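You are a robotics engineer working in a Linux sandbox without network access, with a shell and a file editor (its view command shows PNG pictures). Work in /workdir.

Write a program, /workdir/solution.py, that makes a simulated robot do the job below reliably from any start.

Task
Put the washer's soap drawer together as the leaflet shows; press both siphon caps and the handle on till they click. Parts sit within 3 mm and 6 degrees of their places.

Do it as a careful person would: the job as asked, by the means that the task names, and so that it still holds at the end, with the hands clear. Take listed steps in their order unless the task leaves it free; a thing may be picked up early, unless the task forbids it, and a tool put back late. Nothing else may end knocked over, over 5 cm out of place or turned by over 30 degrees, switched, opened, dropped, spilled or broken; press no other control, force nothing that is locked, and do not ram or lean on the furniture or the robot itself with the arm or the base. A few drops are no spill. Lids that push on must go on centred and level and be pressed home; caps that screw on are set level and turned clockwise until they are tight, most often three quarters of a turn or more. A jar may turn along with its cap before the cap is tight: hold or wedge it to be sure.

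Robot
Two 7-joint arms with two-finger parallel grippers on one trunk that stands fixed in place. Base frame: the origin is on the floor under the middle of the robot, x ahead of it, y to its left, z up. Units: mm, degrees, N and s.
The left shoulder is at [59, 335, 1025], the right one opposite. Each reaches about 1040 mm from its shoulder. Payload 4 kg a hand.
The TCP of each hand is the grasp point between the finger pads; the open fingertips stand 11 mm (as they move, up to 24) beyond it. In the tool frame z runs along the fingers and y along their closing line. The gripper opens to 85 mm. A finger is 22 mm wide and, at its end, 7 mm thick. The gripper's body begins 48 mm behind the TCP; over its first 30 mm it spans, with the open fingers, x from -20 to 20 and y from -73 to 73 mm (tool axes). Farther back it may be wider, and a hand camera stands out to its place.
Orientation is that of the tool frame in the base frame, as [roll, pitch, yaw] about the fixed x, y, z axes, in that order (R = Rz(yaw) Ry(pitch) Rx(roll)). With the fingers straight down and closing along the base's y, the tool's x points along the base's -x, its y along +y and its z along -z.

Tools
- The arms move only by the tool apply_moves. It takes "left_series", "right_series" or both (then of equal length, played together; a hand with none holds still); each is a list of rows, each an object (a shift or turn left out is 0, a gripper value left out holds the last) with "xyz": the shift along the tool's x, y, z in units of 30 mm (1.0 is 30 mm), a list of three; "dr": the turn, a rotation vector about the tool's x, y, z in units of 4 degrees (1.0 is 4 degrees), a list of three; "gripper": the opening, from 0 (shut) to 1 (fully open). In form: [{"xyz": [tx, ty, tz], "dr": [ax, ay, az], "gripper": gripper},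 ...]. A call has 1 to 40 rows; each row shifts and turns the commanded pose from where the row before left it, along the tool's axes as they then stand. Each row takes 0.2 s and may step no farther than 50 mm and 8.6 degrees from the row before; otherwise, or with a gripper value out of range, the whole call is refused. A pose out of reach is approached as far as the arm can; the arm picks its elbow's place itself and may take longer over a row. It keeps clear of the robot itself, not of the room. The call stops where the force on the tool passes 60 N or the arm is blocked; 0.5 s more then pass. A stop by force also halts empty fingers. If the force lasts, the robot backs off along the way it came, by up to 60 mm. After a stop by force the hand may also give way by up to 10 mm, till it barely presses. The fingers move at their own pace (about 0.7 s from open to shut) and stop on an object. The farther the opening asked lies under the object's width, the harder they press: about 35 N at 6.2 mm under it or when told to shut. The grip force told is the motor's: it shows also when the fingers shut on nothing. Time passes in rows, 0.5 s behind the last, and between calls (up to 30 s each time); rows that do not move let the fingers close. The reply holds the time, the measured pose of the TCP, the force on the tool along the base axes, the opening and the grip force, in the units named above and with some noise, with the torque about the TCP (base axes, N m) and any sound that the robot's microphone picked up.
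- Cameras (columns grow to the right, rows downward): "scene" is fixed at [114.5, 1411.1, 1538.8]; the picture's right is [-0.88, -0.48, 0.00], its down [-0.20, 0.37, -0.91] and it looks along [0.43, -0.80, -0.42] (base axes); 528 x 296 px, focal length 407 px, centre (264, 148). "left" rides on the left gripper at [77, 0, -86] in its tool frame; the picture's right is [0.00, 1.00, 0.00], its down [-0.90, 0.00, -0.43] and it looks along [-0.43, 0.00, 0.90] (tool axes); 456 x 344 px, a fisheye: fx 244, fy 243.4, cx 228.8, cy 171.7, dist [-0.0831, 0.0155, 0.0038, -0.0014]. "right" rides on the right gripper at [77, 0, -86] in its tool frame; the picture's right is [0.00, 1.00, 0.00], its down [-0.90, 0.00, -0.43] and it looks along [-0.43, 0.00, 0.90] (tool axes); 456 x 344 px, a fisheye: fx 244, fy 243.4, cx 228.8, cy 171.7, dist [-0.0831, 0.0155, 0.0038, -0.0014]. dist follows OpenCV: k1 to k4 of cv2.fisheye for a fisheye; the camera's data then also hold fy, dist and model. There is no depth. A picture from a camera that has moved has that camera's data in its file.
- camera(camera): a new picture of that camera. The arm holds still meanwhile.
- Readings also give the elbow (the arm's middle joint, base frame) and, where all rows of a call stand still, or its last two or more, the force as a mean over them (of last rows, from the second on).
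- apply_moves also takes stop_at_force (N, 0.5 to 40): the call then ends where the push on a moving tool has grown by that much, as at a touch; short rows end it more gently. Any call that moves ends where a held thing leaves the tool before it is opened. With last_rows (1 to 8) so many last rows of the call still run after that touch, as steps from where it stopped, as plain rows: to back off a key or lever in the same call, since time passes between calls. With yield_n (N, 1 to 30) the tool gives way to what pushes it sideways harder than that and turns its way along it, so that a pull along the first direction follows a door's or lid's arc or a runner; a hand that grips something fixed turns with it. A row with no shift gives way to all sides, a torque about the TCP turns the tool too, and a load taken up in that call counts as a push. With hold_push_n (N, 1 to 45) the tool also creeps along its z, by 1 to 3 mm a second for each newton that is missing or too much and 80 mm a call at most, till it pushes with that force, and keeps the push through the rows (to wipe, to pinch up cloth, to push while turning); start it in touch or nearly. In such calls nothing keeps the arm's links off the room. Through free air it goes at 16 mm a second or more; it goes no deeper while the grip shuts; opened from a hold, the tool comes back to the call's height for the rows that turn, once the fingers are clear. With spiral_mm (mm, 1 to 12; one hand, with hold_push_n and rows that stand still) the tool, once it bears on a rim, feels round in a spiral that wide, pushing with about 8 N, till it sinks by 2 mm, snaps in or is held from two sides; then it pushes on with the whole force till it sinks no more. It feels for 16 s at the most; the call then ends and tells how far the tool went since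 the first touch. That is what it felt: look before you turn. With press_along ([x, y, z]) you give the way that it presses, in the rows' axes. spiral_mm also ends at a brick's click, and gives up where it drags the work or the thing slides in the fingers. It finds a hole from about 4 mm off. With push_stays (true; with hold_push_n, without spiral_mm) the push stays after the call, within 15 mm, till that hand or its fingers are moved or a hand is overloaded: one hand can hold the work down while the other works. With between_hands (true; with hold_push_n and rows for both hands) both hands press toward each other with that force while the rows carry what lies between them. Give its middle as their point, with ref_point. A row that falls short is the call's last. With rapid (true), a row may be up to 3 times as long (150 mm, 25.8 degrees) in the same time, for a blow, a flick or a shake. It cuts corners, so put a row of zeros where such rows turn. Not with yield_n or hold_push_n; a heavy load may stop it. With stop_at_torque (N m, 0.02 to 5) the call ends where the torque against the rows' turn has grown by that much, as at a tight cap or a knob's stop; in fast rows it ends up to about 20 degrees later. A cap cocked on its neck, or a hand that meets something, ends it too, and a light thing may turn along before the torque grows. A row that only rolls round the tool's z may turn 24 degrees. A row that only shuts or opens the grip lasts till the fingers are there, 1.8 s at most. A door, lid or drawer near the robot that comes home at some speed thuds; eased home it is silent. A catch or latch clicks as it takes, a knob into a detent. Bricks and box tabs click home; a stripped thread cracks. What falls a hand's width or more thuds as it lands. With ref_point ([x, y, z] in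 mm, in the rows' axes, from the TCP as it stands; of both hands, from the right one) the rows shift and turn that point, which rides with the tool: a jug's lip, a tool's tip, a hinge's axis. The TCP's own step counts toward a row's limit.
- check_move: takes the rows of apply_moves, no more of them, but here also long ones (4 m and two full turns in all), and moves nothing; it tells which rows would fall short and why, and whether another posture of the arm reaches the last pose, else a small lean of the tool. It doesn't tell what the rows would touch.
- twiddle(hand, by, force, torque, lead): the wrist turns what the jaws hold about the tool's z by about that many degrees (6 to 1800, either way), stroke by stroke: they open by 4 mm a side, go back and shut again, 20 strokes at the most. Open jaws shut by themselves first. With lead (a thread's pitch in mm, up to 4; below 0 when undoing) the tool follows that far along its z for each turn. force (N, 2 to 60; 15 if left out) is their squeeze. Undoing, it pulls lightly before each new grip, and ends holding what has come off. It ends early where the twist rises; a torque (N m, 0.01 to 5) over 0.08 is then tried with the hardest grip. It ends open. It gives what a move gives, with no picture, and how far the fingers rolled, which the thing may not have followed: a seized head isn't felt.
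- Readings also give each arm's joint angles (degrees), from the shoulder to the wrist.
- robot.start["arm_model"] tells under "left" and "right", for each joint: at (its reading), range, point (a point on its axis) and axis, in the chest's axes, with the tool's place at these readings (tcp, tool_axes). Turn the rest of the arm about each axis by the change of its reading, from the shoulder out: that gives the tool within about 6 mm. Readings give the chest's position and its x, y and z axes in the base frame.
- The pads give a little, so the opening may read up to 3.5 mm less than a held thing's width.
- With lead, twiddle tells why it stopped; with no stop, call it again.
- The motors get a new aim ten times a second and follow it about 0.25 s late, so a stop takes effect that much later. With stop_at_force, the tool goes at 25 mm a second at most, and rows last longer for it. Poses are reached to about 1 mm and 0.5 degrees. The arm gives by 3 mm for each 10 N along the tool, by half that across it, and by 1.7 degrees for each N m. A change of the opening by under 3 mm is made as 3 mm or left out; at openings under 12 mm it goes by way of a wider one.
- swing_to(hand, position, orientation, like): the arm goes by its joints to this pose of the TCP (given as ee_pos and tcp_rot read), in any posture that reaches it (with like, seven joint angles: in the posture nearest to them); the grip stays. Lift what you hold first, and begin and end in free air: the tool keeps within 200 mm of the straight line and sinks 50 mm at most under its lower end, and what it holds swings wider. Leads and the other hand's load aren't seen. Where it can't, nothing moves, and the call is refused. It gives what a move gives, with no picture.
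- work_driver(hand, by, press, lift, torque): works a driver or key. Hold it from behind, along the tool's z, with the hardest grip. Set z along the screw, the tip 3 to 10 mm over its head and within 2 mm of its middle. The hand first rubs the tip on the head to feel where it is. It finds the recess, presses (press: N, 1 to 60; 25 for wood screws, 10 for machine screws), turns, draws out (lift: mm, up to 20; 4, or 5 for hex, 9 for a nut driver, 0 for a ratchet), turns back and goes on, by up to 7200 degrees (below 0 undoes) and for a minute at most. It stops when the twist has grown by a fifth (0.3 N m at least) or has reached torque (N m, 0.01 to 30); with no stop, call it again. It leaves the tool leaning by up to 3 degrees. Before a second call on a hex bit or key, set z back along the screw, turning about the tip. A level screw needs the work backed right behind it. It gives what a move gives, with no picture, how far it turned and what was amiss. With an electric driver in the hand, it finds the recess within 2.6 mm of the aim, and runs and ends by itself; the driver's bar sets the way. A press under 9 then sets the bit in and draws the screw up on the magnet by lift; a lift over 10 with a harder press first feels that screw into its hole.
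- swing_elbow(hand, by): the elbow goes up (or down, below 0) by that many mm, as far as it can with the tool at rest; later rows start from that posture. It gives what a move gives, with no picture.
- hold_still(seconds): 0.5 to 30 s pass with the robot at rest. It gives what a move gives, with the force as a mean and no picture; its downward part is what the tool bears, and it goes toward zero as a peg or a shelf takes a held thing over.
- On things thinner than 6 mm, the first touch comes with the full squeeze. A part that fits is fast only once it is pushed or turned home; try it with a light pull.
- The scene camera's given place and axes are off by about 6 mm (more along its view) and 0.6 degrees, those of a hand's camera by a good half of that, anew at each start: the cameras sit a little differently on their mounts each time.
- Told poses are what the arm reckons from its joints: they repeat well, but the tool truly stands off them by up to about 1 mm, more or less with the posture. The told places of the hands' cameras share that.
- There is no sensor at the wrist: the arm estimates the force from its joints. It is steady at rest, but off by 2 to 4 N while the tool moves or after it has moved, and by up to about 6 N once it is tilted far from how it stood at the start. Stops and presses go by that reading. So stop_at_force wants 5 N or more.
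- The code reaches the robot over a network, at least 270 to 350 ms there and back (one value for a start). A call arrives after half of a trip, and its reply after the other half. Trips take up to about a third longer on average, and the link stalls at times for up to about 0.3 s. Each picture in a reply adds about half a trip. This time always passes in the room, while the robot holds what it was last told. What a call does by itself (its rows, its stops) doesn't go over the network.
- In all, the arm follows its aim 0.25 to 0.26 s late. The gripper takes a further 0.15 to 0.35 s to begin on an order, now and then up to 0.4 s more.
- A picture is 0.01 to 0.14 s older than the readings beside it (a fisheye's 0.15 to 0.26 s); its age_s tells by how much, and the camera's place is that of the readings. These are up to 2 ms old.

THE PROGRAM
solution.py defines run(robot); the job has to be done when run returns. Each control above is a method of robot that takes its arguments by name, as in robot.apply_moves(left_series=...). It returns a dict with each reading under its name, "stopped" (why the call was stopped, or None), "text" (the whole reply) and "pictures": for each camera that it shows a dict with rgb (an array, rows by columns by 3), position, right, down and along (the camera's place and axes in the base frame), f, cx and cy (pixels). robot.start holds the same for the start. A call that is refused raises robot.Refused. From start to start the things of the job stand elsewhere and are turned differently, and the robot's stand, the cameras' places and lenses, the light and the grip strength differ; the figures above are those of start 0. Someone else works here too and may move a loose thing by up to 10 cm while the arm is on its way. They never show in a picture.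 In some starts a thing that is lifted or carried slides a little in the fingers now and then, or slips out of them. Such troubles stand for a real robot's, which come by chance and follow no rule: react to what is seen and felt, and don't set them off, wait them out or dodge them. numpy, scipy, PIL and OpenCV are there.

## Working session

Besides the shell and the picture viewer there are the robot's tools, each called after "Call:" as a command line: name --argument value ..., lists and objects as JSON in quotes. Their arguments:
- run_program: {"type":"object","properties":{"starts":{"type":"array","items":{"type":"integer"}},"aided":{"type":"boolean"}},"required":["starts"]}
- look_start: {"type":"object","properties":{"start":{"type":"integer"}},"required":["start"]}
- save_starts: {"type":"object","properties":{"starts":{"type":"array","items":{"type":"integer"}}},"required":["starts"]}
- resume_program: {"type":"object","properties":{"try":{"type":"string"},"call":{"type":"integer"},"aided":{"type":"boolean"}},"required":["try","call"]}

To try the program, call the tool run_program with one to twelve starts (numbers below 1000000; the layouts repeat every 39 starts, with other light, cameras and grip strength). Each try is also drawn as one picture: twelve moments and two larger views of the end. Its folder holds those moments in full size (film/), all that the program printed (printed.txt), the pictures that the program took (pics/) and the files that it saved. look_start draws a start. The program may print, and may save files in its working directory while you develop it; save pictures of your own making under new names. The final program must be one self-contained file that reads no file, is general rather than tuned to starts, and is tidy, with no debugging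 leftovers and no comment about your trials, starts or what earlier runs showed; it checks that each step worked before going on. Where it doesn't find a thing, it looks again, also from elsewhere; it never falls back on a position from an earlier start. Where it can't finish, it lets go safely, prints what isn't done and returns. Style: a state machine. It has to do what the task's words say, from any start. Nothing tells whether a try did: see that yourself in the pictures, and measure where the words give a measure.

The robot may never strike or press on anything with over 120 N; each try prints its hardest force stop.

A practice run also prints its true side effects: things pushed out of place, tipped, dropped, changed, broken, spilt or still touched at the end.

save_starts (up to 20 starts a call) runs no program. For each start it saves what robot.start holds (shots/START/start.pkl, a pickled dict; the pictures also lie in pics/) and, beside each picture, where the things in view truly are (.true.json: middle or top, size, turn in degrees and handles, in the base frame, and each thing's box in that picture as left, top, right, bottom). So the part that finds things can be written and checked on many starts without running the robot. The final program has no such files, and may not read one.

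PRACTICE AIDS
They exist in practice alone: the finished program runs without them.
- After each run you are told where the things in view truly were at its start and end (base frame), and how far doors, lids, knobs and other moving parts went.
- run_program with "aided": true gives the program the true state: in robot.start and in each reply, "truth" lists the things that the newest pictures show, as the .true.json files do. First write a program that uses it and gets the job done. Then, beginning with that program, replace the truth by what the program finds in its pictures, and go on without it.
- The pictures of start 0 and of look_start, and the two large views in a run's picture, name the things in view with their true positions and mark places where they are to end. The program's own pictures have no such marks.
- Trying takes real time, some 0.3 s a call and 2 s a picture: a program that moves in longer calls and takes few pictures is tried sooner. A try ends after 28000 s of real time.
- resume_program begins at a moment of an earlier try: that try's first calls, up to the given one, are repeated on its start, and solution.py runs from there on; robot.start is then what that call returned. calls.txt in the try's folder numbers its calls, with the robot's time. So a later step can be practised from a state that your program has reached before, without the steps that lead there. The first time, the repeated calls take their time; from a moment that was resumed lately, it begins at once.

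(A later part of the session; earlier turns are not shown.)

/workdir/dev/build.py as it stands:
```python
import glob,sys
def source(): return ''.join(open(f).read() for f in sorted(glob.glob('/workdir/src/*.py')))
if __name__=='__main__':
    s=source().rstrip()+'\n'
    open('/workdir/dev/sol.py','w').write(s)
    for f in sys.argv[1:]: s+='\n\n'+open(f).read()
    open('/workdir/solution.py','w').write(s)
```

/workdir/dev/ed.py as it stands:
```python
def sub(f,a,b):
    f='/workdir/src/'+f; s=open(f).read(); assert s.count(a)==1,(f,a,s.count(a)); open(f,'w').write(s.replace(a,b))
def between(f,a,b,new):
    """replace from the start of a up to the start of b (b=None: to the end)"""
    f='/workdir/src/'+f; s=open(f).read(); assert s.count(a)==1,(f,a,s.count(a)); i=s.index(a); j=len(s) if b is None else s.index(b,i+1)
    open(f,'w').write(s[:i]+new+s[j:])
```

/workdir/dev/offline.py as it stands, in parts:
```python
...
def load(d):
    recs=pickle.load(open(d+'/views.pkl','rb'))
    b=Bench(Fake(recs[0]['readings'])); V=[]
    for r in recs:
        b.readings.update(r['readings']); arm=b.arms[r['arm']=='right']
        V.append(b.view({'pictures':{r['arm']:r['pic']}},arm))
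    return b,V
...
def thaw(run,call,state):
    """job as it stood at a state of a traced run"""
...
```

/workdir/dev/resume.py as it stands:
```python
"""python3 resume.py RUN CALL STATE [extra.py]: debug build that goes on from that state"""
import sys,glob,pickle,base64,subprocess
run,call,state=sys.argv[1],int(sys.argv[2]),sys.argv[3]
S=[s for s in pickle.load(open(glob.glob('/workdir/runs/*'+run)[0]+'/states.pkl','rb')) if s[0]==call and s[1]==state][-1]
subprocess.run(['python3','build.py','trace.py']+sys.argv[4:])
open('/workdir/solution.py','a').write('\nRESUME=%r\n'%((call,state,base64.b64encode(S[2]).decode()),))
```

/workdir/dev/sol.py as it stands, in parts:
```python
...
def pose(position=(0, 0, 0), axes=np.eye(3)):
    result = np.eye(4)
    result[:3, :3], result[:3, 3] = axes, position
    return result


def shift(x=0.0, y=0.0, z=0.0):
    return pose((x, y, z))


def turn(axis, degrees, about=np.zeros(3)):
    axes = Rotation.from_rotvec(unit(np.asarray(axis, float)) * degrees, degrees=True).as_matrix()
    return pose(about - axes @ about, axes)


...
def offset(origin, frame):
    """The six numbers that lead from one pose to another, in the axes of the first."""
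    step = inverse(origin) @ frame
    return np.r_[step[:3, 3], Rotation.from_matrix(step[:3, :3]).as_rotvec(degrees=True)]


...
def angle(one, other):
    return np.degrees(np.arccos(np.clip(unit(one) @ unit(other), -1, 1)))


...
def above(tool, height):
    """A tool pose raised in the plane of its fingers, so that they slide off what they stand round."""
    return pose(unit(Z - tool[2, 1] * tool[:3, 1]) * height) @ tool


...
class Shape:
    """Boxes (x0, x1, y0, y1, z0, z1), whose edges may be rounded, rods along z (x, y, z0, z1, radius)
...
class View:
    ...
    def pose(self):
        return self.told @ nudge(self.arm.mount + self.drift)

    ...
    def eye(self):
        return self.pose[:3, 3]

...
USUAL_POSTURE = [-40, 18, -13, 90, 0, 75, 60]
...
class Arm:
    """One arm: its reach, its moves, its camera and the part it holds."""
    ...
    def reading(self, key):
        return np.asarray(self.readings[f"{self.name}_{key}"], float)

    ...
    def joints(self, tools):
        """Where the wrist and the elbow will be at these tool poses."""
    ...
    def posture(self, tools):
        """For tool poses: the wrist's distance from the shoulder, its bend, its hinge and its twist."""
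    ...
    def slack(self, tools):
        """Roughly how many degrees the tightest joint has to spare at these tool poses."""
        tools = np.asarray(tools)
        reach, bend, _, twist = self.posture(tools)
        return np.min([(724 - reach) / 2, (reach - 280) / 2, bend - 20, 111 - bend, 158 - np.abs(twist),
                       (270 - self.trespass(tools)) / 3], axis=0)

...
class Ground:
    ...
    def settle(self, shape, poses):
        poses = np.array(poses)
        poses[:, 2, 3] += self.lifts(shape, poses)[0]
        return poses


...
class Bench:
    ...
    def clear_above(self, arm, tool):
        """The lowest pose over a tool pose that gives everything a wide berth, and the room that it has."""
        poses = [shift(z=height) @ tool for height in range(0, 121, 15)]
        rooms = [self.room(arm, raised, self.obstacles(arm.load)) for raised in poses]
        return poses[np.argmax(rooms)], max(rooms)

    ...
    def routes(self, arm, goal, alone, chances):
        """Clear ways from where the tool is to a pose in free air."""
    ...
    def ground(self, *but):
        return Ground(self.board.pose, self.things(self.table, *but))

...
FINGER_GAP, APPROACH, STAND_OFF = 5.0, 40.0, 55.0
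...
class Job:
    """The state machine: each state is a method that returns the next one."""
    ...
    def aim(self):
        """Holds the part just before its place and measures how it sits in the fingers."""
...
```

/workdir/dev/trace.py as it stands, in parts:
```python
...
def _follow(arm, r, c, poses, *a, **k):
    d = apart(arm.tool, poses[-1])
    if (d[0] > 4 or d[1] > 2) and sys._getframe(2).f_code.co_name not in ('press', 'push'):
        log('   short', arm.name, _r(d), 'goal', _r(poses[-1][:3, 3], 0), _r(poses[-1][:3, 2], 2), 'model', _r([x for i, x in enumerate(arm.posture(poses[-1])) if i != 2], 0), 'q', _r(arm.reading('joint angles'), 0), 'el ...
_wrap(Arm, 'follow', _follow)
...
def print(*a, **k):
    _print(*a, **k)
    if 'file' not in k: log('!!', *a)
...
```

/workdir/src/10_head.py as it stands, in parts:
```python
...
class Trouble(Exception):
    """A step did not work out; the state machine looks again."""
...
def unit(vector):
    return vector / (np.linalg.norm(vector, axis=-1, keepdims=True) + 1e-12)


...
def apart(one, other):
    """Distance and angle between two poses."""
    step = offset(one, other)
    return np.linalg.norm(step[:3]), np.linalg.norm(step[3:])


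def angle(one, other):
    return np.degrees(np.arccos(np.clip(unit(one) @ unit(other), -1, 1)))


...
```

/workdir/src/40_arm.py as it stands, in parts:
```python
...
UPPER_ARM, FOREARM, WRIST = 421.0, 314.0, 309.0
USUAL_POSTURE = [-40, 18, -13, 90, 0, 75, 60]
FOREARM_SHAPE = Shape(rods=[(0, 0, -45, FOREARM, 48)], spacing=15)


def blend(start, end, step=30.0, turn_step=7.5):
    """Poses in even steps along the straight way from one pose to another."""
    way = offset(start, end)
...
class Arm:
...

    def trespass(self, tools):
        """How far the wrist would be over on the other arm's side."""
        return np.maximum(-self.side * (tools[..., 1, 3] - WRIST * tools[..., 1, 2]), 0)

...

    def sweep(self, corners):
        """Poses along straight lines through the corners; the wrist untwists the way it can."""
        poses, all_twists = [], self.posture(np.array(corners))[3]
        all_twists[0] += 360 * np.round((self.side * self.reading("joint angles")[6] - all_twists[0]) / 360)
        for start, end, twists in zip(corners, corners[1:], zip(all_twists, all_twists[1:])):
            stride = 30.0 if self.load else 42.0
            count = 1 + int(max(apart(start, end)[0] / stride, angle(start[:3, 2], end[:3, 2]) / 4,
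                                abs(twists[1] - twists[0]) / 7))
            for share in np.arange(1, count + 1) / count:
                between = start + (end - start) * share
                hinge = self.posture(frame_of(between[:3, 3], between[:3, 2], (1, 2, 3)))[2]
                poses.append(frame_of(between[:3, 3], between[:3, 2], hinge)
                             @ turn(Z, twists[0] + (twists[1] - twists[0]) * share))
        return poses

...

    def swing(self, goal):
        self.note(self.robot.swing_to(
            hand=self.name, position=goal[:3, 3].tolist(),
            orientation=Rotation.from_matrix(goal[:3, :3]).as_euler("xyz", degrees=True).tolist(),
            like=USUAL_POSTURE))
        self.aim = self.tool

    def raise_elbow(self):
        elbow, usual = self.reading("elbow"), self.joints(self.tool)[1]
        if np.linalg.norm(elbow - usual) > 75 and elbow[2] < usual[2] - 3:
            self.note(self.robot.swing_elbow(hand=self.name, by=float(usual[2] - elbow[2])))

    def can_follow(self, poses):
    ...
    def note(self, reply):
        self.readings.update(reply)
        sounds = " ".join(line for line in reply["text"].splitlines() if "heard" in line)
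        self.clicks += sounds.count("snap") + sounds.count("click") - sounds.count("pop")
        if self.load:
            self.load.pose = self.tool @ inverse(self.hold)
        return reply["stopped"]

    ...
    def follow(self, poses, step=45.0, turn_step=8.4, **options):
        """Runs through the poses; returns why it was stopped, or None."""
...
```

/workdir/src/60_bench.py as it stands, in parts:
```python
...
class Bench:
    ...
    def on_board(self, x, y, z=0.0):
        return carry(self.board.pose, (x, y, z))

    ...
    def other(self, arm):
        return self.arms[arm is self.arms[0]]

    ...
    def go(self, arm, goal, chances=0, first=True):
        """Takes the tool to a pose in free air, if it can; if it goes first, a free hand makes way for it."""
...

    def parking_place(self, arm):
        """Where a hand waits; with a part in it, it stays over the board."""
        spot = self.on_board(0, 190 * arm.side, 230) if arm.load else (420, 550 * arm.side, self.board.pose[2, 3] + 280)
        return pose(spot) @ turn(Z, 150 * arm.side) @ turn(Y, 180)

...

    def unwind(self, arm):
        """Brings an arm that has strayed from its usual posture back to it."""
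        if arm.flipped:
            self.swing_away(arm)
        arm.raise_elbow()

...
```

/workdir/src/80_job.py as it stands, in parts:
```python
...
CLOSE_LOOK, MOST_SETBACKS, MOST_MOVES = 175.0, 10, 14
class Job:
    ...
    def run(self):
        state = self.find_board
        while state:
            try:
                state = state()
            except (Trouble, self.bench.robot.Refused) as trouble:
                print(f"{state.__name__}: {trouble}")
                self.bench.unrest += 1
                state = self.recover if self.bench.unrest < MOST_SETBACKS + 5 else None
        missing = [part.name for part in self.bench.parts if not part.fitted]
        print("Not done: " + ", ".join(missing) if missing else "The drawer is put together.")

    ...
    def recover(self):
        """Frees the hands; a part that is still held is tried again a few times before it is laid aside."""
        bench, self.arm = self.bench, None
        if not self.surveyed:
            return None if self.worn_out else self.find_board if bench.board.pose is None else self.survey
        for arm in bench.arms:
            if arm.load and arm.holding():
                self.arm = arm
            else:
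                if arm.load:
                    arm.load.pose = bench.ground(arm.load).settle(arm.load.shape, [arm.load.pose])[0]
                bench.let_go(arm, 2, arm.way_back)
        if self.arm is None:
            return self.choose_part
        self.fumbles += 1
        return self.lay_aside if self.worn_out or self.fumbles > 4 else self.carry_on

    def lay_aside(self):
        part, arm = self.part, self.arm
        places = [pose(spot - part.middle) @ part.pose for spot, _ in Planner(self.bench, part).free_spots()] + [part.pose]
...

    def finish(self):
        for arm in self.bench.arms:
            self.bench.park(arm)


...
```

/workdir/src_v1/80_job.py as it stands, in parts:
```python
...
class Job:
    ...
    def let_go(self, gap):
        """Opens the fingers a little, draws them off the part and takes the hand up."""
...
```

```bash
cd /workdir/dev; export OMP_NUM_THREADS=1 OPENBLAS_NUM_THREADS=1; cat > fk.py <<'E'
from offline import *
from scipy.optimize import least_squares
M=pickle.load(open('/workdir/shots/0/start.pkl','rb'))['arm_model']
def fk(n,q):
    m=M[n]; T=np.eye(4)
    for a,p,ax,x in zip(m['at'],m['point'],m['axis'],q): T=T@turn(ax,x-a,np.array(p))
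    return shift(z=1024.8)@T@pose(m['tcp'],np.array(m['tool_axes']).T)
def ik(n,T,like):
    r=least_squares(lambda q:np.r_[offset(T,fk(n,q)),0.01*(q-like)],np.array(like,float)); return r.x
E
cat > t1.py <<'E'
from fk import *
q=np.array([-161.5, -36.2, -160.3, 136.8, 15.2, -33.0, -2.3]); print(fk('right',q)[:3,3])
q=ik('right',shift(z=190)@fk('right',q),q); print(q.round())
for goal in (shift(628,-240,980)@turn(Z,-150)@turn(Y,180),shift(420,-550,1030)@turn(Z,-150)@turn(Y,180)):
  g=ik('right',goal,USUAL_POSTURE); print(g.round())
  for t in np.linspace(0,1,9): print(fk('right',q+t*(g-q))[:3,3].round(),end=' ')
  print()
E
python3 t1.py
```

```text
[ 540.63839714 -281.61612562  820.81128345]
[-169.   -5. -172.  123.    2.   11.   15.]
[ 4. 40. -9. 62.  6. 79. 17.]
[ 541. -282. 1011.] [ 553. -274. 1092.] [ 554. -277. 1161.] [ 558. -293. 1199.] [ 574. -311. 1197.] [ 597. -317. 1156.] [ 619. -304. 1091.] [ 629. -277. 1025.] [ 628. -240.  980.] 
[-40.  17. -11.  89.   3.  74.  58.]
[ 541. -282. 1011.] [ 537. -318. 1043.] [ 528. -355. 1072.] [ 514. -394. 1090.] [ 498. -434. 1094.] [ 480. -470. 1083.] [ 461. -503. 1063.] [ 441. -529. 1043.] [ 420. -550. 1030.] 
```

```bash
cd /workdir/dev; export OMP_NUM_THREADS=1 OPENBLAS_NUM_THREADS=1; cat > t1.py <<'E'
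from fk import *
job=thaw('039_start7',56,'reach'); b=job.bench; pl=job.plan; arm=pl.arm
goal=above(job.part.pose@pl.grip.hold,APPROACH)
print(goal.round(2), arm.slack([goal]), [np.round(x,1) for x in arm.posture(goal)])
print(arm.reading('joint angles'))
print(b.clear_above(arm,goal)[1], b.clear_above(arm,goal)[0][2,3]-goal[2,3], arm.slack([b.clear_above(arm,goal)[0]]))
print(len(list(b.routes(arm,goal,True,60))))
print(ik('right',goal,USUAL_POSTURE).round())
E
python3 t1.py; sed -n 56,72p ../runs/039_start7/calls.txt | tr '\n' ';'; grep "^==\|!!\|plan" ../runs/039_start7/log.txt | sed -n 8,50p | cut -c1-150
```

```text
[[  -0.68    0.18    0.71  680.96]
 [   0.27    0.96    0.02 -422.51]
 [  -0.68    0.21   -0.7   808.71]
 [   0.      0.      0.      1.  ]] [3.13850888] [np.float64(412.9), np.float64(23.1), array([0.1, 1. , 0.1]), np.float64(10.0)]
[ -9.7  56.4  13.5  52.7 -23.2  76.7 -36.2]
21.0 15.0 [1.05743251]
0
[-10.  45.   5. 114.  32. -27. 143.]
56 156.9 s camera;57 171.9 s apply_moves;58 176.5 s apply_moves;59 182.6 s swing_to;60 185.8 s apply_moves;61 188.3 s apply_moves;62 189.6 s check_move;63 193.4 s apply_moves;64 193.8 s camera;65 194.9 s check_move;66 202.2 s apply_moves;67 202.6 s camera;68 209.5 s apply_moves;69 214.3 s apply_moves;70 219.6 s swing_to;71 223.1 s apply_moves;72 225.3 s apply_moves;== choose_grip [siphon cap] t=157 cpu=74 views=17 call=56
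  plan right shift w 22.0 tilts [45.0, 45.0] slack [8.0, 27.0] room [8.0, 8.0] to [-100.0, 300.0, 0.0]
== reach [siphon cap] t=157 cpu=78 views=17 call=56
!! reach: there is no clear way for the right hand
== recover [siphon cap] t=183 cpu=81 views=17 call=59
== choose_part [siphon cap] t=188 cpu=81 views=17 call=61
== find [siphon cap] t=188 cpu=81 views=17 call=61
== size_up [siphon cap] t=202 cpu=84 views=19 call=67
== choose_grip [siphon cap] t=202 cpu=84 views=19 call=67
  plan right shift w 22.0 tilts [45.0, 45.0] slack [8.0, 27.0] room [8.0, 8.0] to [-100.0, 300.0, 0.0]
== reach [siphon cap] t=202 cpu=87 views=19 call=67
!! reach: there is no clear way for the right hand
== recover [siphon cap] t=220 cpu=91 views=19 call=70
== choose_part [siphon cap] t=225 cpu=91 views=19 call=72
== find [siphon cap] t=225 cpu=91 views=19 call=72
== look_round [siphon cap] t=238 cpu=93 views=21 call=78
== size_up [siphon cap] t=264 cpu=97 views=24 call=89
== choose_grip [siphon cap] t=264 cpu=97 views=24 call=89
  plan right shift w 22.0 tilts [49.0, 45.0] slack [10.0, 35.0] room [8.0, 8.0] to [-100.0, -250.0, -0.0]
== reach [siphon cap] t=264 cpu=98 views=24 call=89
== take [siphon cap] t=278 cpu=100 views=25 call=93
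== set_down [siphon cap] t=287 cpu=100 views=25 call=97
== choose_part [siphon cap] t=326 cpu=100 views=25 call=110
== find [siphon cap] t=326 cpu=100 views=25 call=110
== size_up [siphon cap] t=340 cpu=104 views=27 call=116
== choose_grip [siphon cap] t=340 cpu=104 views=27 call=116
  plan right final w 22.0 tilts [10.0, 10.0] slack [27.0, 32.0] room [8.0, 6.8] to [21.0, 30.0, 6.0]
== reach [siphon cap] t=340 cpu=104 views=27 call=116
== take [siphon cap] t=353 cpu=105 views=28 call=120
== aim [siphon cap] t=364 cpu=105 views=28 call=125
== fit [siphon cap] t=376 cpu=108 views=30 call=131
== press [siphon cap] t=386 cpu=108 views=30 call=134
== release [siphon cap] t=392 cpu=108 views=30 call=138
== check [siphon cap] t=400 cpu=108 views=30 call=142
== done [siphon cap] t=400 cpu=112 views=32 call=144
== choose_part [siphon cap] t=400 cpu=112 views=32 call=144
== find [siphon cap] t=400 cpu=112 views=32 call=144
== size_up [siphon cap] t=426 cpu=115 views=34 call=153
== choose_grip [siphon cap] t=426 cpu=115 views=34 call=153
  plan right shift w 22.0 tilts [32.0, 60.0] slack [26.0, 16.0] room [8.0, 8.0] to [-100.0, 300.0, 0.0]
== reach [siphon cap] t=426 cpu=118 views=34 call=153
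== take [siphon cap] t=436 cpu=118 views=35 call=157
== set_down [siphon cap] t=445 cpu=119 views=35 call=161
```

```bash
cd /workdir/dev; export OMP_NUM_THREADS=1 OPENBLAS_NUM_THREADS=1; cat > t1.py <<'E'
from offline import *
rows=[]
for d in sorted(glob.glob('/workdir/runs/03[69]_*')):
    recs=pickle.load(open(d+'/views.pkl','rb'))
    for i,r in enumerate(recs[2:]):
        n=r['arm']; q=r['readings'][n+'_joint angles']
        a=Arm(None,n,r['readings']); reach,bend,hinge,tw=a.posture(a.tool); w,e=a.joints(a.tool)
        roll=angle(hinge,np.cross(w-e,e-a.shoulder))
        rows.append((roll,bend,reach,a.flipped,q[4],q[5],np.linalg.norm(e-a.reading('elbow'))))
R=np.array(rows,float)
for lo in range(0,180,15):
    m=(R[:,0]>=lo)&(R[:,0]<lo+15)
    if m.any(): print(lo,m.sum(),int(R[m,3].sum()),'bend',np.percentile(R[m,1],[0,50]).round(),'q5',np.percentile(abs(R[m,4]),[50,100]).round(),'elbow err',np.percentile(R[m,6],[50,90]).round())
print(R[R[:,3]>0][:,:3].round().astype(int).tolist())
E
python3 t1.py
```

```text
0 1125 1 bend [22. 61.] q5 [ 12. 124.] elbow err [46. 99.]
15 473 1 bend [24. 56.] q5 [ 21. 130.] elbow err [48. 97.]
30 258 0 bend [24. 49.] q5 [30. 64.] elbow err [ 41. 110.]
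45 229 0 bend [23. 50.] q5 [49. 84.] elbow err [ 45. 105.]
60 133 0 bend [23. 47.] q5 [60. 92.] elbow err [ 68. 136.]
75 79 0 bend [26. 39.] q5 [65. 92.] elbow err [ 97. 173.]
90 55 7 bend [30. 45.] q5 [ 91. 111.] elbow err [ 78. 251.]
105 6 4 bend [31. 41.] q5 [ 43. 107.] elbow err [224. 276.]
120 9 7 bend [32. 47.] q5 [ 24. 121.] elbow err [295. 307.]
135 3 2 bend [26. 28.] q5 [ 60. 132.] elbow err [168. 279.]
150 1 1 bend [35. 35.] q5 [15. 15.] elbow err [109. 109.]
[[104, 36, 417], [104, 40, 421], [104, 40, 421], [123, 52, 358], [123, 52, 358], [16, 39, 519], [125, 47, 394], [125, 47, 394], [146, 28, 290], [157, 35, 288], [11, 44, 567], [123, 52, 358], [123, 52, 358], [98, 32, 342], [105, 41, 419], [105, 41, 419], [122, 32, 408], [117, 31, 430], [137, 26, 433], [113, 44, 347], [113, 44, 347], [99, 43, 414], [109, 41, 405]]
```

```bash
cd /workdir/dev; cat t_rand.py; grep -n "posture(" ../src/*.py trace.py | cut -c1-160
```

```text
from t_syn import *
kind,n,seed=sys.argv[1],int(sys.argv[2]),int(sys.argv[3]); R=np.random.default_rng(seed)
for i in range(n):
    s=int(R.choice([1,4,7,9,12,13,18,20,22,23,24,25]))
    b=bench_for(s); k=dict(gap=1,cap=1,long=2,plate=3,flap=6,cover=7,panel=8,handle=9,inshell=5)[kind]; p=b.parts[k]
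    for q in b.parts[:k]: q.pose=q.place
    g=b.ground(p)
    while True:
        x,y=(R.uniform(-85,-30),R.uniform(-130,100)) if kind=='gap' else (R.uniform(70,110),R.uniform(-100,60)) if kind=='inshell' else (R.uniform(-130,130),R.uniform(-330,330))
        yaw=R.uniform(0,360) if kind!='inshell' else R.choice([0,180]); rest=p.rests[R.integers(len(p.rests))] if kind not in('gap','cap') else p.rests[0]
        if kind=='cover' and R.random()<.6: rest=turn(Y,180+R.choice([-25,18]))
        P=g.settle(p.shape,[pose(b.on_board(x,y))@turn(Z,yaw)@rest@pose(-p.shape.middle)])[0]
        h=carry(P,p.shape.hull)
        if h[:,2].min()<(755 if kind=='inshell' else 751) and clearance(h[h[:,2]>754.5] if kind=='inshell' else h,b.things(p,b.board,b.table))>0.2: break
    p.pose=P
    print(s,int(x),int(y),int(yaw),show(b,p),flush=True)
../src/40_arm.py:66:    def posture(self, tools):
../src/40_arm.py:82:        reach, bend, _, twist = self.posture(tools)
../src/40_arm.py:88:        poses, all_twists = [], self.posture(np.array(corners))[3]
../src/40_arm.py:96:                hinge = self.posture(frame_of(between[:3, 3], between[:3, 2], (1, 2, 3)))[2]
../src/60_bench.py:221:            slack, twist = arm.slack(tools), arm.posture(tools)[3]
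../src/60_bench.py:223:                     + 0.03 * arm.trespass(tools) + 0.03 * np.abs(twist - arm.posture(arm.aim)[3])
trace.py:94:        log('   short', arm.name, _r(d), 'goal', _r(poses[-1][:3, 3], 0), _r(poses[-1][:3, 2], 2), 'model', _r([x for i, x in enumerate(arm.posture(
```

```bash
cd /workdir/dev; export OMP_NUM_THREADS=1 OPENBLAS_NUM_THREADS=1; cat t_syn.py | head -40; (for k in cap gap; do timeout 250 python3 t_rand.py $k 14 5; done > ../tmp/o1 & for k in plate handle cover; do timeout 170 python3 t_rand.py $k 8 5; done > ../tmp/o2; wait); cut -c1-150 ../tmp/o1 ../tmp/o2
```

```text
"""synthetic planner test on true layouts"""
from offline import *
def bench_for(s):
    T=truth(s); b=Bench(Fake(pickle.load(open(f'/workdir/shots/{s}/start.pkl','rb'))))
    c=[t for t in T if 'board' in t['name']][0]['centre']; b.lay_out(shift(c[0],c[1],750)); b.shell.pose=b.board.pose@SHELL_STANDS
    ly=([t['centre'][1] for t in T if 'leaflet' in t['name']]+[c[1]])[0]; b.leaflet.pose=b.board.pose@shift(y=ly-c[1])@LEAFLET_STANDS
    caps=[t for t in T if 'cap' in t['name']]
    for p in b.parts:
        if p.rack is not None: p.pose=b.board.pose@p.rack
        t=caps.pop(0) if isinstance(p,Cap) else [t for t in T if p.name in t['name']][0]
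        p.t=t
        if isinstance(p,Cap): p.pose=pose(t['centre'])@turn(Z,t['yaw']+90)@turn(X,-90)@pose(-p.shape.middle)
        if isinstance(p,Cover): p.pose=pose(t['centre'])@turn(Z,t['yaw'])@pose(-p.shape.middle)
        if isinstance(p,Handle): p.pose=pose(t['centre'])@turn(Z,t['yaw'])@turn(X,-90)@pose(-p.shape.middle)
    return b
def show(b,p,n=4):
    out=[]
    for k in range(n):
        t0=time.time(); pl=Planner(b,p).best()
        if pl is None: out.append(f'NO PLAN {time.time()-t0:.0f}s'); break
        t=p.pose@pl.grip.hold; u=pl.place@pl.grip.hold
        out.append(f"{pl.arm.name[0]} w{pl.grip.width:.0f} t{angle(t[:3,2],-Z):.0f}/{angle(u[:3,2],-Z):.0f} s{pl.arm.slack([t,u]).min():.0f} r{finger_room(b,p,p.pose,pl.grip,pl.gap):.0f} {time.time()-t0:.0f}s"+(f" pass t{angle((pl.place@pl.onward.grip.hold)[:3,2],-Z):.0f}" if pl.onward else ''))
        p.pose=pl.place
        if pl.final or p.topples() or pl.onward: break
    return ' > '.join(out)
if __name__=='__main__':
  for s in [int(a) for a in sys.argv[1:]]:
    b=bench_for(s); out=[]
    for p in b.parts:
        if isinstance(p,Cap): out.append(f"[{carry(inverse(b.board.pose),p.middle).round()[:2]} {p.t['yaw']}]")
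        r=show(b,p)
        if isinstance(p,(Cap,Handle)) or 'NO' in r or '>' in r or 'pass' in r: out.append(p.name[-5:]+': '+r)
        p.pose=p.place
    print(s,' | '.join(out),flush=True)
22 -118 -297 359 r w22 t30/60 s19 r8 2s > l w22 t10/10 s21 r8 1s
23 39 -175 156 r w22 t12/12 s21 r4 25s > l w22 t38/52 s23 r8 3s > l w22 t10/10 s30 r8 2s
9 -113 118 313 l w22 t38/52 s28 r8 4s > r w22 t0/0 s25 r8 2s
25 -70 260 313 l w22 t15/15 s26 r8 11s > l w22 t32/60 s12 r8 5s > r w22 t10/10 s27 r8 3s
9 53 -329 181 r w22 t30/60 s23 r8 3s > r w22 t0/0 s41 r8 2s
1 -68 -118 287 r w22 t32/60 s9 r3 4s > l w22 t10/10 s26 r8 1s
18 1 -174 5 l w22 t0/0 s24 r8 18s > l w22 t44/52 s15 r8 9s > l w22 t0/0 s23 r8 2s
18 -102 126 228 r w22 t44/52 s24 r3 7s > l w22 t0/0 s23 r8 2s
25 -47 -64 0 l w38 t0/0 s23 r8 15s > r w22 t46/45 s18 r8 5s > l w22 t10/10 s23 r8 2s
12 -81 213 56 l w22 t15/15 s23 r8 7s > r w22 t38/52 s15 r8 2s > r w22 t10/10 s22 r8 2s
22 -110 236 298 l w22 t32/60 s23 r8 2s > l w22 t10/10 s21 r8 1s
12 -115 -328 70 l w22 t45/45 s24 r8 1s > l w22 t10/10 s19 r8 1s
20 111 257 172 l w22 t30/60 s17 r8 2s > l w22 t0/0 s23 r8 2s
12 24 156 180 r w22 t30/60 s12 r6 5s > l w22 t10/10 s21 r8 1s
22 -36 -115 244 r w22 t19/19 s23 r8 14s > r w22 t46/45 s17 r8 2s > l w22 t10/10 s21 r8 1s
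23 -37 -125 254 r w22 t0/0 s18 r8 10s > l w22 t38/52 s25 r8 3s > l w22 t10/10 s30 r8 2s
23 -57 -29 73 r w22 t0/0 s23 r8 15s > l w22 t32/60 s34 r2 8s > r w22 t10/10 s27 r8 2s
1 -67 55 113 r w22 t0/0 s19 r8 13s > r w22 t32/60 s12 r8 2s > r w22 t0/0 s20 r8 2s
4 -46 -26 287 l w22 t0/0 s24 r7 21s > r w22 t46/45 s18 r8 9s > l w22 t10/10 s34 r8 2s
4 -72 -56 287 l w22 t32/60 s6 r5 8s > r w22 t10/10 s25 r8 2s
18 -57 -75 5 l w38 t10/10 s25 r8 10s > l w22 t38/52 s15 r8 2s > l w22 t0/0 s23 r8 2s
18 -59 -78 230 l w22 t38/60 s8 r2 7s > l w22 t0/0 s23 r8 2s
20 -46 16 135 NO PLAN 17s
4 -41 -42 256 l w22 t0/0 s25 r8 13s > r w22 t46/45 s18 r8 7s > l w22 t10/10 s34 r8 1s
4 -38 -37 199 l w38 t20/20 s18 r3 20s > l w22 t52/38 s28 r8 2s > r w22 t10/10 s27 r8 2s
20 -58 90 114 r w22 t32/60 s22 r3 6s > l w22 t0/0 s23 r8 1s
13 -56 -70 177 r w38 t10/10 s22 r8 13s > r w22 t46/45 s14 r8 4s > l w22 t10/10 s24 r8 1s
12 -54 -105 311 l w22 t12/12 s21 r4 21s > l w22 t40/52 s25 r8 2s > l w22 t10/10 s19 r8 1s
22 -117 329 234 l w63 t8/53 s12 r8 1s pass t46
23 -68 -320 335 r w63 t8/21 s22 r8 0s pass t63
24 -90 140 305 r w63 t0/28 s31 r6 1s pass t63
25 -62 -5 199 l w68 t0/0 s20 r8 5s > r w63 t8/36 s24 r8 1s pass t63
22 -115 -328 70 r w63 t8/36 s10 r8 1s pass t63
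12 111 257 172 l w63 t0/26 s24 r8 1s pass t66
13 -119 -231 76 r w63 t8/61 s15 r8 1s pass t28
18 -117 -186 216 l w63 t0/33 s25 r8 1s pass t68
22 -115 -76 147 r w14 t10/10 s22 r8 2s > r w14 t0/0 s25 r8 0s
1 -117 329 234 l w16 t0/50 s19 r8 2s
7 -114 36 97 r w16 t0/35 s26 r8 1s
24 -113 118 313 l w16 t10/36 s27 r8 1s
7 102 245 6 l w16 t0/50 s16 r8 2s
22 -45 202 113 r w14 t0/0 s25 r8 0s
4 -68 -118 287 r w16 t0/35 s22 r8 1s
18 1 -174 5 l w14 t10/10 s22 r8 2s > l w14 t0/0 s9 r8 0s
22 103 227 141 l w70 t3/73 s22 r8 1s pass t93
20 -129 2 157 r w70 t18/88 s7 r8 1s pass t92
9 -13 197 84 l w70 t10/88 s34 r8 1s pass t78
23 -107 227 132 l w12 t10/10 s29 r8 0s
25 55 229 144 l w70 t3/73 s24 r8 1s pass t84
13 127 -206 296 r w70 t18/93 s26 r8 1s pass t87
12 -110 236 298 l w70 t13/62 s21 r8 0s pass t82
18 -42 193 143 l w70 t12/73 s15 r8 1s pass t79
```

```bash
cd /workdir/dev; export OMP_NUM_THREADS=1 OPENBLAS_NUM_THREADS=1; cat > e.py <<'E'
from ed import *
between('40_arm.py','''    def posture(self, tools):''','''    def trespass''','''    def posture(self, tools):
        """How the arm will stand at these tool poses."""
        (wrist, elbow), forward = self.joints(tools), tools[..., :3, 2]
        forearm = unit(wrist - elbow)
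        hinge = unit(np.cross(forward, forearm))
        twist = np.degrees(np.arctan2((hinge * tools[..., :3, 0]).sum(-1), (hinge * tools[..., :3, 1]).sum(-1)))
        return Posture(np.linalg.norm(wrist - self.shoulder, axis=-1), angle(hinge, np.cross(forearm, elbow - self.shoulder)),
                       angle(forearm, forward), twist, hinge)

''')
between('40_arm.py','''        reach, bend, _, twist = self.posture(tools)''','''    def sweep''','''        reach, roll, bend, twist, _ = self.posture(tools)
        return np.min([(724 - reach) / 2, (reach - 280) / 2, (105 - roll) / 1.5, bend - 20, 111 - bend, 158 - np.abs(twist),
                       (270 - self.trespass(tools)) / 3], axis=0)

''')
sub('40_arm.py','''self.posture(np.array(corners))[3]''','''self.posture(np.array(corners)).twist''')
sub('40_arm.py','''(1, 2, 3)))[2]''','''(1, 2, 3))).hinge''')
sub('40_arm.py','''FOREARM_SHAPE = Shape(rods=[(0, 0, -45, FOREARM, 48)], spacing=15)
''','''FOREARM_SHAPE = Shape(rods=[(0, 0, -45, FOREARM, 48)], spacing=15)

# The wrist's distance from the shoulder, the forearm's roll, the wrist's bend and twist, and the axis of the bend.
Posture = namedtuple("Posture", "reach roll bend twist hinge")
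''')
between('40_arm.py','''    def swing(self, goal):''','''    def raise_elbow''','''    def swing(self, goal):
        """Goes by the joints to a pose in the usual posture; tells whether there was a way."""
        angles = Rotation.from_matrix(goal[:3, :3]).as_euler("xyz", degrees=True)
        try:
            self.note(self.robot.swing_to(hand=self.name, position=goal[:3, 3].tolist(), orientation=angles.tolist(),
                                          like=USUAL_POSTURE))
        except self.robot.Refused:
            return False
        self.aim = self.tool
        return True

''')
sub('10_head.py','''np.clip(unit(one) @ unit(other), -1, 1)''','''np.clip((unit(one) * unit(other)).sum(-1), -1, 1)''')
sub('60_bench.py','''arm.posture(tools)[3]''','''arm.posture(tools).twist''')
sub('60_bench.py','''arm.posture(arm.aim)[3]''','''arm.posture(arm.aim).twist''')
between('60_bench.py','''    def parking_place(self, arm):''','''    def unwind''','''    def parking_places(self, arm):
        """Where a hand may wait, the best place first; with a part in it, that is over the board."""
        spots = [self.on_board(0, 190 * arm.side, 230)] if arm.load else []
        spots.append((420, 550 * arm.side, self.board.pose[2, 3] + 280))
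        return [shift(z=rise) @ pose(spot) @ turn(Z, 150 * arm.side) @ turn(Y, 180) for spot in spots for rise in (0, 90, 180)]

    def park(self, arm):
        place = self.parking_places(arm)[0]
        if apart(arm.aim, place)[0] > 20 and not self.go(arm, place, 60, False) and not self.swing_away(arm):
            raise Trouble(f"the {arm.name} hand cannot make way")

    def swing_away(self, arm):
        """Goes up high, and from there by the joints to a parking place; tells whether there was a way."""
        if arm.load and not self.other(arm).load:
            self.park(self.other(arm))
        places = self.parking_places(arm)
        arm.follow([shift(z=max(places[0][2, 3] - 20 - arm.aim[2, 3], 0)) @ arm.aim], step=20)
        return any(arm.swing(place) for place in places)

''')
E
python3 e.py; sed -i 's/if i != 2\], 0)/if i != 4], 0)/' trace.py; grep -n "parking_place\b" ../src/* *.py | head; (for k in cap gap; do timeout 250 python3 t_rand.py $k 14 5; done > ../tmp/o1 & for k in plate handle cover; do timeout 170 python3 t_rand.py $k 8 5; done > ../tmp/o2; wait); cut -c1-150 ../tmp/o1 ../tmp/o2
```

```text
e.py:40:between('60_bench.py','''    def parking_place(self, arm):''','''    def unwind''','''    def parking_places(self, arm):
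sol.py:1351:    def parking_place(self, arm):
sol.py:1357:        if apart(arm.aim, self.parking_place(arm))[0] > 20 and not self.go(arm, self.parking_place(arm), 60, False):
sol.py:1364:        arm.follow([shift(z=max(self.parking_place(arm)[2, 3] - 20 - arm.aim[2, 3], 0)) @ arm.aim], step=20)
sol.py:1365:        arm.swing(self.parking_place(arm))
22 -118 -297 359 r w22 t30/60 s19 r8 2s > l w22 t10/10 s21 r8 1s
23 39 -175 156 r w22 t12/12 s21 r4 21s > l w22 t38/52 s23 r8 2s > l w22 t10/10 s30 r8 1s
9 -113 118 313 l w22 t45/45 s23 r8 3s > r w22 t0/0 s41 r8 2s
25 -70 260 313 l w22 t15/15 s26 r8 13s > l w22 t32/60 s10 r8 6s > r w22 t10/10 s29 r8 3s
9 53 -329 181 r w22 t30/60 s23 r8 2s > r w22 t0/0 s20 r8 1s
1 -68 -118 287 r w22 t32/60 s9 r3 3s > l w22 t10/10 s26 r8 1s
18 1 -174 5 l w22 t0/0 s24 r8 13s > r w22 t38/52 s32 r8 1s > l w22 t10/10 s20 r8 1s
18 -102 126 228 r w22 t44/52 s24 r3 6s > l w22 t0/0 s23 r8 2s
25 -47 -64 0 l w38 t0/0 s23 r8 13s > r w22 t46/45 s18 r8 4s > l w22 t10/10 s23 r8 1s
12 -81 213 56 l w22 t15/15 s23 r8 6s > r w22 t32/60 s18 r8 2s > r w22 t10/10 s22 r8 2s
22 -110 236 298 l w22 t32/60 s21 r8 2s > l w22 t10/10 s21 r8 1s
12 -115 -328 70 l w22 t38/52 s20 r8 1s > l w22 t10/10 s19 r8 1s
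20 111 257 172 l w22 t40/52 s28 r8 2s > l w22 t10/10 s15 r8 1s
12 24 156 180 r w22 t30/60 s12 r6 5s > l w22 t10/10 s21 r8 1s
22 -36 -115 244 r w22 t19/19 s23 r8 17s > r w22 t46/45 s17 r8 2s > l w22 t10/10 s21 r8 1s
23 -37 -125 254 r w22 t0/0 s18 r8 11s > l w22 t38/52 s22 r8 2s > l w22 t10/10 s30 r8 1s
23 -57 -29 73 l w22 t0/0 s29 r8 22s > r w22 t32/60 s23 r8 5s > l w22 t0/0 s19 r8 2s
1 -67 55 113 r w22 t0/0 s19 r8 13s > l w22 t40/52 s8 r8 1s > l w22 t10/10 s26 r8 1s
4 -46 -26 287 l w22 t0/0 s24 r7 18s > r w22 t46/45 s18 r8 8s > l w22 t10/10 s34 r8 2s
4 -72 -56 287 l w22 t32/60 s9 r5 8s > l w22 t10/10 s30 r8 3s
18 -57 -75 5 l w38 t10/10 s25 r8 13s > r w22 t32/60 s8 r8 4s > l w22 t0/0 s23 r8 2s
18 -59 -78 230 l w22 t38/60 s8 r2 10s > l w22 t0/0 s23 r8 2s
20 -46 16 135 NO PLAN 18s
4 -41 -42 256 l w22 t0/0 s25 r8 13s > r w22 t46/45 s18 r8 8s > l w22 t10/10 s34 r8 2s
4 -38 -37 199 l w38 t20/20 s18 r3 22s > r w22 t32/60 s23 r8 3s > r w22 t10/10 s27 r8 2s
20 -58 90 114 r w22 t32/60 s22 r3 7s > l w22 t0/0 s23 r8 2s
13 -56 -70 177 r w38 t10/10 s22 r8 11s > r w22 t46/45 s14 r8 5s > l w22 t10/10 s24 r8 1s
22 -117 329 234 l w63 t8/36 s12 r8 1s pass t64
23 -68 -320 335 r w63 t8/28 s22 r8 1s pass t63
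24 -90 140 305 r w63 t0/51 s20 r6 2s pass t39
25 -62 -5 199 l w68 t0/0 s20 r8 7s > r w63 t8/41 s24 r8 1s pass t63
22 -115 -328 70 r w63 t8/36 s10 r8 1s pass t63
12 111 257 172 l w63 t0/26 s20 r8 1s pass t66
13 -119 -231 76 r w63 t8/61 s15 r8 1s pass t28
18 -117 -186 216 l w63 t0/33 s25 r8 1s pass t68
22 -115 -76 147 r w14 t10/10 s22 r8 2s > r w14 t0/0 s25 r8 0s
1 -117 329 234 l w16 t0/50 s19 r8 2s
7 -114 36 97 r w16 t0/35 s26 r8 1s
24 -113 118 313 l w16 t10/36 s27 r8 1s
7 102 245 6 l w16 t0/50 s16 r8 2s
22 -45 202 113 r w14 t0/0 s25 r8 0s
4 -68 -118 287 r w16 t0/35 s22 r8 1s
18 1 -174 5 l w14 t10/10 s22 r8 2s > l w14 t0/0 s9 r8 0s
22 103 227 141 l w70 t3/81 s8 r8 1s pass t90
20 -129 2 157 r w70 t18/93 s0 r8 1s pass t87
9 -13 197 84 l w70 t10/88 s9 r8 0s pass t78
23 -107 227 132 l w12 t10/10 s29 r8 0s
25 55 229 144 l w70 t3/73 s11 r8 0s pass t84
13 127 -206 296 r w70 t18/93 s22 r8 1s pass t87
12 -110 236 298 l w70 t13/60 s20 r8 0s pass t91
18 -42 193 143 l w70 t12/77 s1 r8 0s pass t84
```

```bash
cd /workdir/dev; cat > e.py <<'E'
from ed import *
sub('80_job.py','''                state = self.recover if self.bench.unrest < MOST_SETBACKS + 5 else None
''','''                state = self.recover if self.bench.unrest < MOST_SETBACKS + 6 else None
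''')
sub('80_job.py','''        self.fumbles += 1
        return self.lay_aside if self.worn_out or self.fumbles > 4 else self.carry_on
''','''        self.fumbles += 1
        if bench.unrest > MOST_SETBACKS + 2:
            return self.lower
        return self.lay_aside if self.worn_out or self.fumbles > 4 else self.carry_on
''')
sub('80_job.py','''    def finish(self):''','''    def lower(self):
        """The last resort for a part that can be carried nowhere: straight down till it rests."""
        bench, part, arm = self.bench, self.part, self.arm
        rest = bench.ground(part).settle(part.shape, [part.pose])[0]
        arm.follow([shift(z=-0.5) @ rest @ arm.hold], step=5, stop_at_force=7)
        bench.let_go(arm, FINGER_GAP, above(arm.aim, APPROACH))
        return self.finish

    def finish(self):''')
E
python3 e.py; cat > x_stop.py <<'E'
def TWEAK(job):
    f = job.done
    def done():
        f(); return job.finish
    job.done = done
E
python3 resume.py 039_start2 125 set_down x_stop.py
```

```text
(no output)
```

Call:
resume_program --try "039_start2" --call 125 --aided true

```text
start 2: the program crashed; ended at 341 s after 0 calls; force stops 0; side effects: soapdrawer siphon0 is still touched; picture: runs/040_start2/film.png
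truly, at the start (base frame, mm): long divider middle [528.0, -70.0, 785.0], turned -90.0 degrees; short divider middle [713.0, -260.0, 784.0], turned -90.0 degrees; gel flap middle [713.0, -340.0, 784.0], turned -90.0 degrees; sieve middle [613.0, -260.0, 784.0], turned -90.0 degrees; short divider middle [613.0, -340.0, 784.0], turned -90.0 degrees; softener cover middle [533.0, 176.0, 763.0], turned -90.0 degrees; front panel middle [678.0, 250.0, 790.0], turned 180.0 degrees; siphon cap middle [560.0, -289.0, 761.0], turned -13.0 degrees; siphon cap middle [498.0, -422.0, 751.0], turned -52.0 degrees; drawer handle middle [729.0, 304.0, 753.0], turned -13.0 degrees; soap drawer shell middle [683.0, -66.0, 778.0], turned -90.0 degrees; soap drawer job board middle [628.0, -50.0, 752.0], turned -90.0 degrees; soap drawer leaflet middle [885.0, -50.0, 873.0], turned -90.0 degrees
truly, at the end (base frame, mm): long divider middle [528.0, -70.0, 785.0], turned -90.0 degrees; short divider middle [713.0, -260.0, 784.0], turned -90.0 degrees; gel flap middle [713.0, -340.0, 784.0], turned -90.0 degrees; sieve middle [613.0, -260.0, 784.0], turned -90.0 degrees; short divider middle [613.0, -340.0, 784.0], turned -90.0 degrees; softener cover middle [533.0, 176.0, 763.0], turned -90.0 degrees; front panel middle [678.0, 250.0, 790.0], turned 180.0 degrees; siphon cap middle [558.0, -284.0, 785.0], turned 103.0 degrees; siphon cap middle [649.0, -20.0, 775.0], turned 0.0 degrees; drawer handle middle [729.0, 304.0, 753.0], turned -13.0 degrees; soap drawer job board middle [628.0, -50.0, 752.0], turned -90.0 degrees; soap drawer shell middle [683.0, -66.0, 778.0], turned -90.0 degrees; soap drawer leaflet middle [885.0, -50.0, 873.0], turned -90.0 degrees
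Traceback (most recent call last):
  File "solution.py", line 2315, in run
    job.find_board = getattr(job, RESUME[1]); job.run()
                                              ~~~~~~~^^
  File "solution.py", line 1889, in run
    state = state()
  File "solution.py", line 2220, in g
    c = before(self, *a, **k) if before else None
        ~~~~~~^^^^^^^^^^^^^^^
  File "solution.py", line 2262, in before
    _STATES.append((_CALLS[0], name, _freeze(job)))
                                     ~~~~~~~^^^^^
  File "solution.py", line 2242, in _freeze
    P(f).dump([{k: v for k, v in vars(o).items() if k not in ('robot', 'readings', 'shape', 'views', 'goal', 'rack', 'base', 'name', 'colour', 'parts', 'arms')} for o in objs])
    ~~~~~~~~~^^^^^^^^^^^^^^^^^^^^^^^^^^^^^^^^^^^^^^^^^^^^^^^^^^^^^^^^^^^^^^^^^^^^^^^^^^^^^^^^^^^^^^^^^^^^^^^^^^^^^^^^^^^^^^^^^^^^^^^^^^^^^^^^^^^^^^^^^^^^^^^^^^^^^^^^^^^^^^^^^^^
AttributeError: Can't get local object 'TWEAK.<locals>.done'
```

```bash
cd /workdir/dev; ./sl 200 | grep -v "^ . [0-9]* " | head -40; sed -n 125,136p ../runs/040_start2/calls.txt | tr '\n' ';'
```

```text
Traceback (most recent call last):
  File "solution.py", line 2315, in run
  File "solution.py", line 1889, in run
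  File "solution.py", line 2220, in g
  File "solution.py", line 2262, in before
  File "solution.py", line 2242, in _freeze
AttributeError: Can't get local object 'TWEAK.<locals>.done'

125 341.1 s apply_moves;
```

```bash
cd /workdir/dev; cat > x_stop.py <<'E'
_done = Job.done
def done(self):
    _done(self); return self.finish
Job.done = done
E
python3 resume.py 039_start2 125 set_down x_stop.py
```

```text
(no output)
```

Call:
resume_program --try "039_start2" --call 125 --aided true

```text
start 2: the program ran to its end; ended at 473 s after 62 calls; force stops 0; side effects: none; picture: runs/041_start2/film.png
truly, at the start (base frame, mm): long divider middle [528.0, -70.0, 785.0], turned -90.0 degrees; short divider middle [713.0, -260.0, 784.0], turned -90.0 degrees; gel flap middle [713.0, -340.0, 784.0], turned -90.0 degrees; sieve middle [613.0, -260.0, 784.0], turned -90.0 degrees; short divider middle [613.0, -340.0, 784.0], turned -90.0 degrees; softener cover middle [533.0, 176.0, 763.0], turned -90.0 degrees; front panel middle [678.0, 250.0, 790.0], turned 180.0 degrees; siphon cap middle [560.0, -289.0, 761.0], turned -13.0 degrees; siphon cap middle [498.0, -422.0, 751.0], turned -52.0 degrees; drawer handle middle [729.0, 304.0, 753.0], turned -13.0 degrees; soap drawer shell middle [683.0, -66.0, 778.0], turned -90.0 degrees; soap drawer job board middle [628.0, -50.0, 752.0], turned -90.0 degrees; soap drawer leaflet middle [885.0, -50.0, 873.0], turned -90.0 degrees
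truly, at the end (base frame, mm): long divider middle [528.0, -70.0, 785.0], turned -90.0 degrees; short divider middle [713.0, -260.0, 784.0], turned -90.0 degrees; gel flap middle [713.0, -340.0, 784.0], turned -90.0 degrees; sieve middle [613.0, -260.0, 784.0], turned -90.0 degrees; short divider middle [613.0, -340.0, 784.0], turned -90.0 degrees; softener cover middle [533.0, 176.0, 763.0], turned -90.0 degrees; front panel middle [678.0, 250.0, 790.0], turned 180.0 degrees; siphon cap middle [650.0, -85.0, 775.0], turned -61.0 degrees; siphon cap middle [650.0, -20.0, 775.0], turned 0.0 degrees; drawer handle middle [729.0, 304.0, 753.0], turned -13.0 degrees
Not done: long divider, short divider, short divider, sieve, gel flap, softener cover, front panel, handle
```

```bash
cd /workdir/dev; ./sl 200 | grep -v "^ . [0-9]* " | head -40; sed -n 125,136p ../runs/041_start2/calls.txt | tr '\n' ';'
```

```text
== set_down [siphon cap] t=341 cpu=1 views=0 call=125
== choose_part [siphon cap] t=366 cpu=1 views=0 call=140
== find [siphon cap] t=366 cpu=1 views=0 call=140
  spot siphon cap True [-100.5, -250.9, 18.9] [-0.01, -0, -1] [0.86] [-0.7, -0, -0.2] [0, 1]
== size_up [siphon cap] t=386 cpu=4 views=2 call=148
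  bore 0 1.0
  bore 1 1.0
== choose_grip [siphon cap] t=386 cpu=4 views=2 call=148
  plan right final w 22.0 tilts [1, 0] slack [21, 36] room [8, 6.8] to [21, -35, 6]
== reach [siphon cap] t=386 cpu=6 views=2 call=148
  reach [0.85] [-0.3, -0.3, 0.1, -0, 0.1, -0] [-0.6, 0.3, -0.1]
== take [siphon cap] t=398 cpu=7 views=3 call=152
== aim [siphon cap] t=409 cpu=7 views=3 call=157
  gauge siphon cap 0.78 moved [-1.4, -0.3, 0.1, 0.1, 2.5, -0] to place [-0.3, -0.5, 36.5, 0, 2.7, -0.2] shell [0.1, -0, 0, -0, -0, -0] [-0.4, -0.4, 0.3] [3, 4]
== fit [siphon cap] t=424 cpu=11 views=5 call=163
   short right [6.8, 0.4] goal [648, -85, 816] [0.05, -0, -1] model [636, 11, 62, -120] q [10, 59, -32, 60, 31, 66, 109] elbow [414, -274, 1246]
== press [siphon cap] t=435 cpu=11 views=5 call=167
== release [siphon cap] t=449 cpu=11 views=5 call=177
== check [siphon cap] t=457 cpu=11 views=5 call=181
  gauge siphon cap 0.79 moved [-0.1, -0.3, -0.1, -0.2, 0.2, 0] to place [-0.1, -0.3, -0.1, -0.2, 0.2, 0] shell [0, -0, 0, -0, -0, -0] [-0.3, -0.2, -0.1] [5, 6]
== done [siphon cap] t=457 cpu=13 views=7 call=183
== finish [siphon cap] t=457 cpu=13 views=7 call=183
!! Not done: long divider, short divider, short divider, sieve, gel flap, softener cover, front panel, handle
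125 341.1 s apply_moves;126 344.1 s apply_moves;127 346.7 s check_move;128 353.4 s apply_moves;129 354.8 s apply_moves;130 357.5 s apply_moves;131 359.3 s apply_moves;132 361.4 s apply_moves;133 363.0 s apply_moves;134 365.5 s apply_moves;135 368.7 s apply_moves;136 375.8 s swing_to;
```

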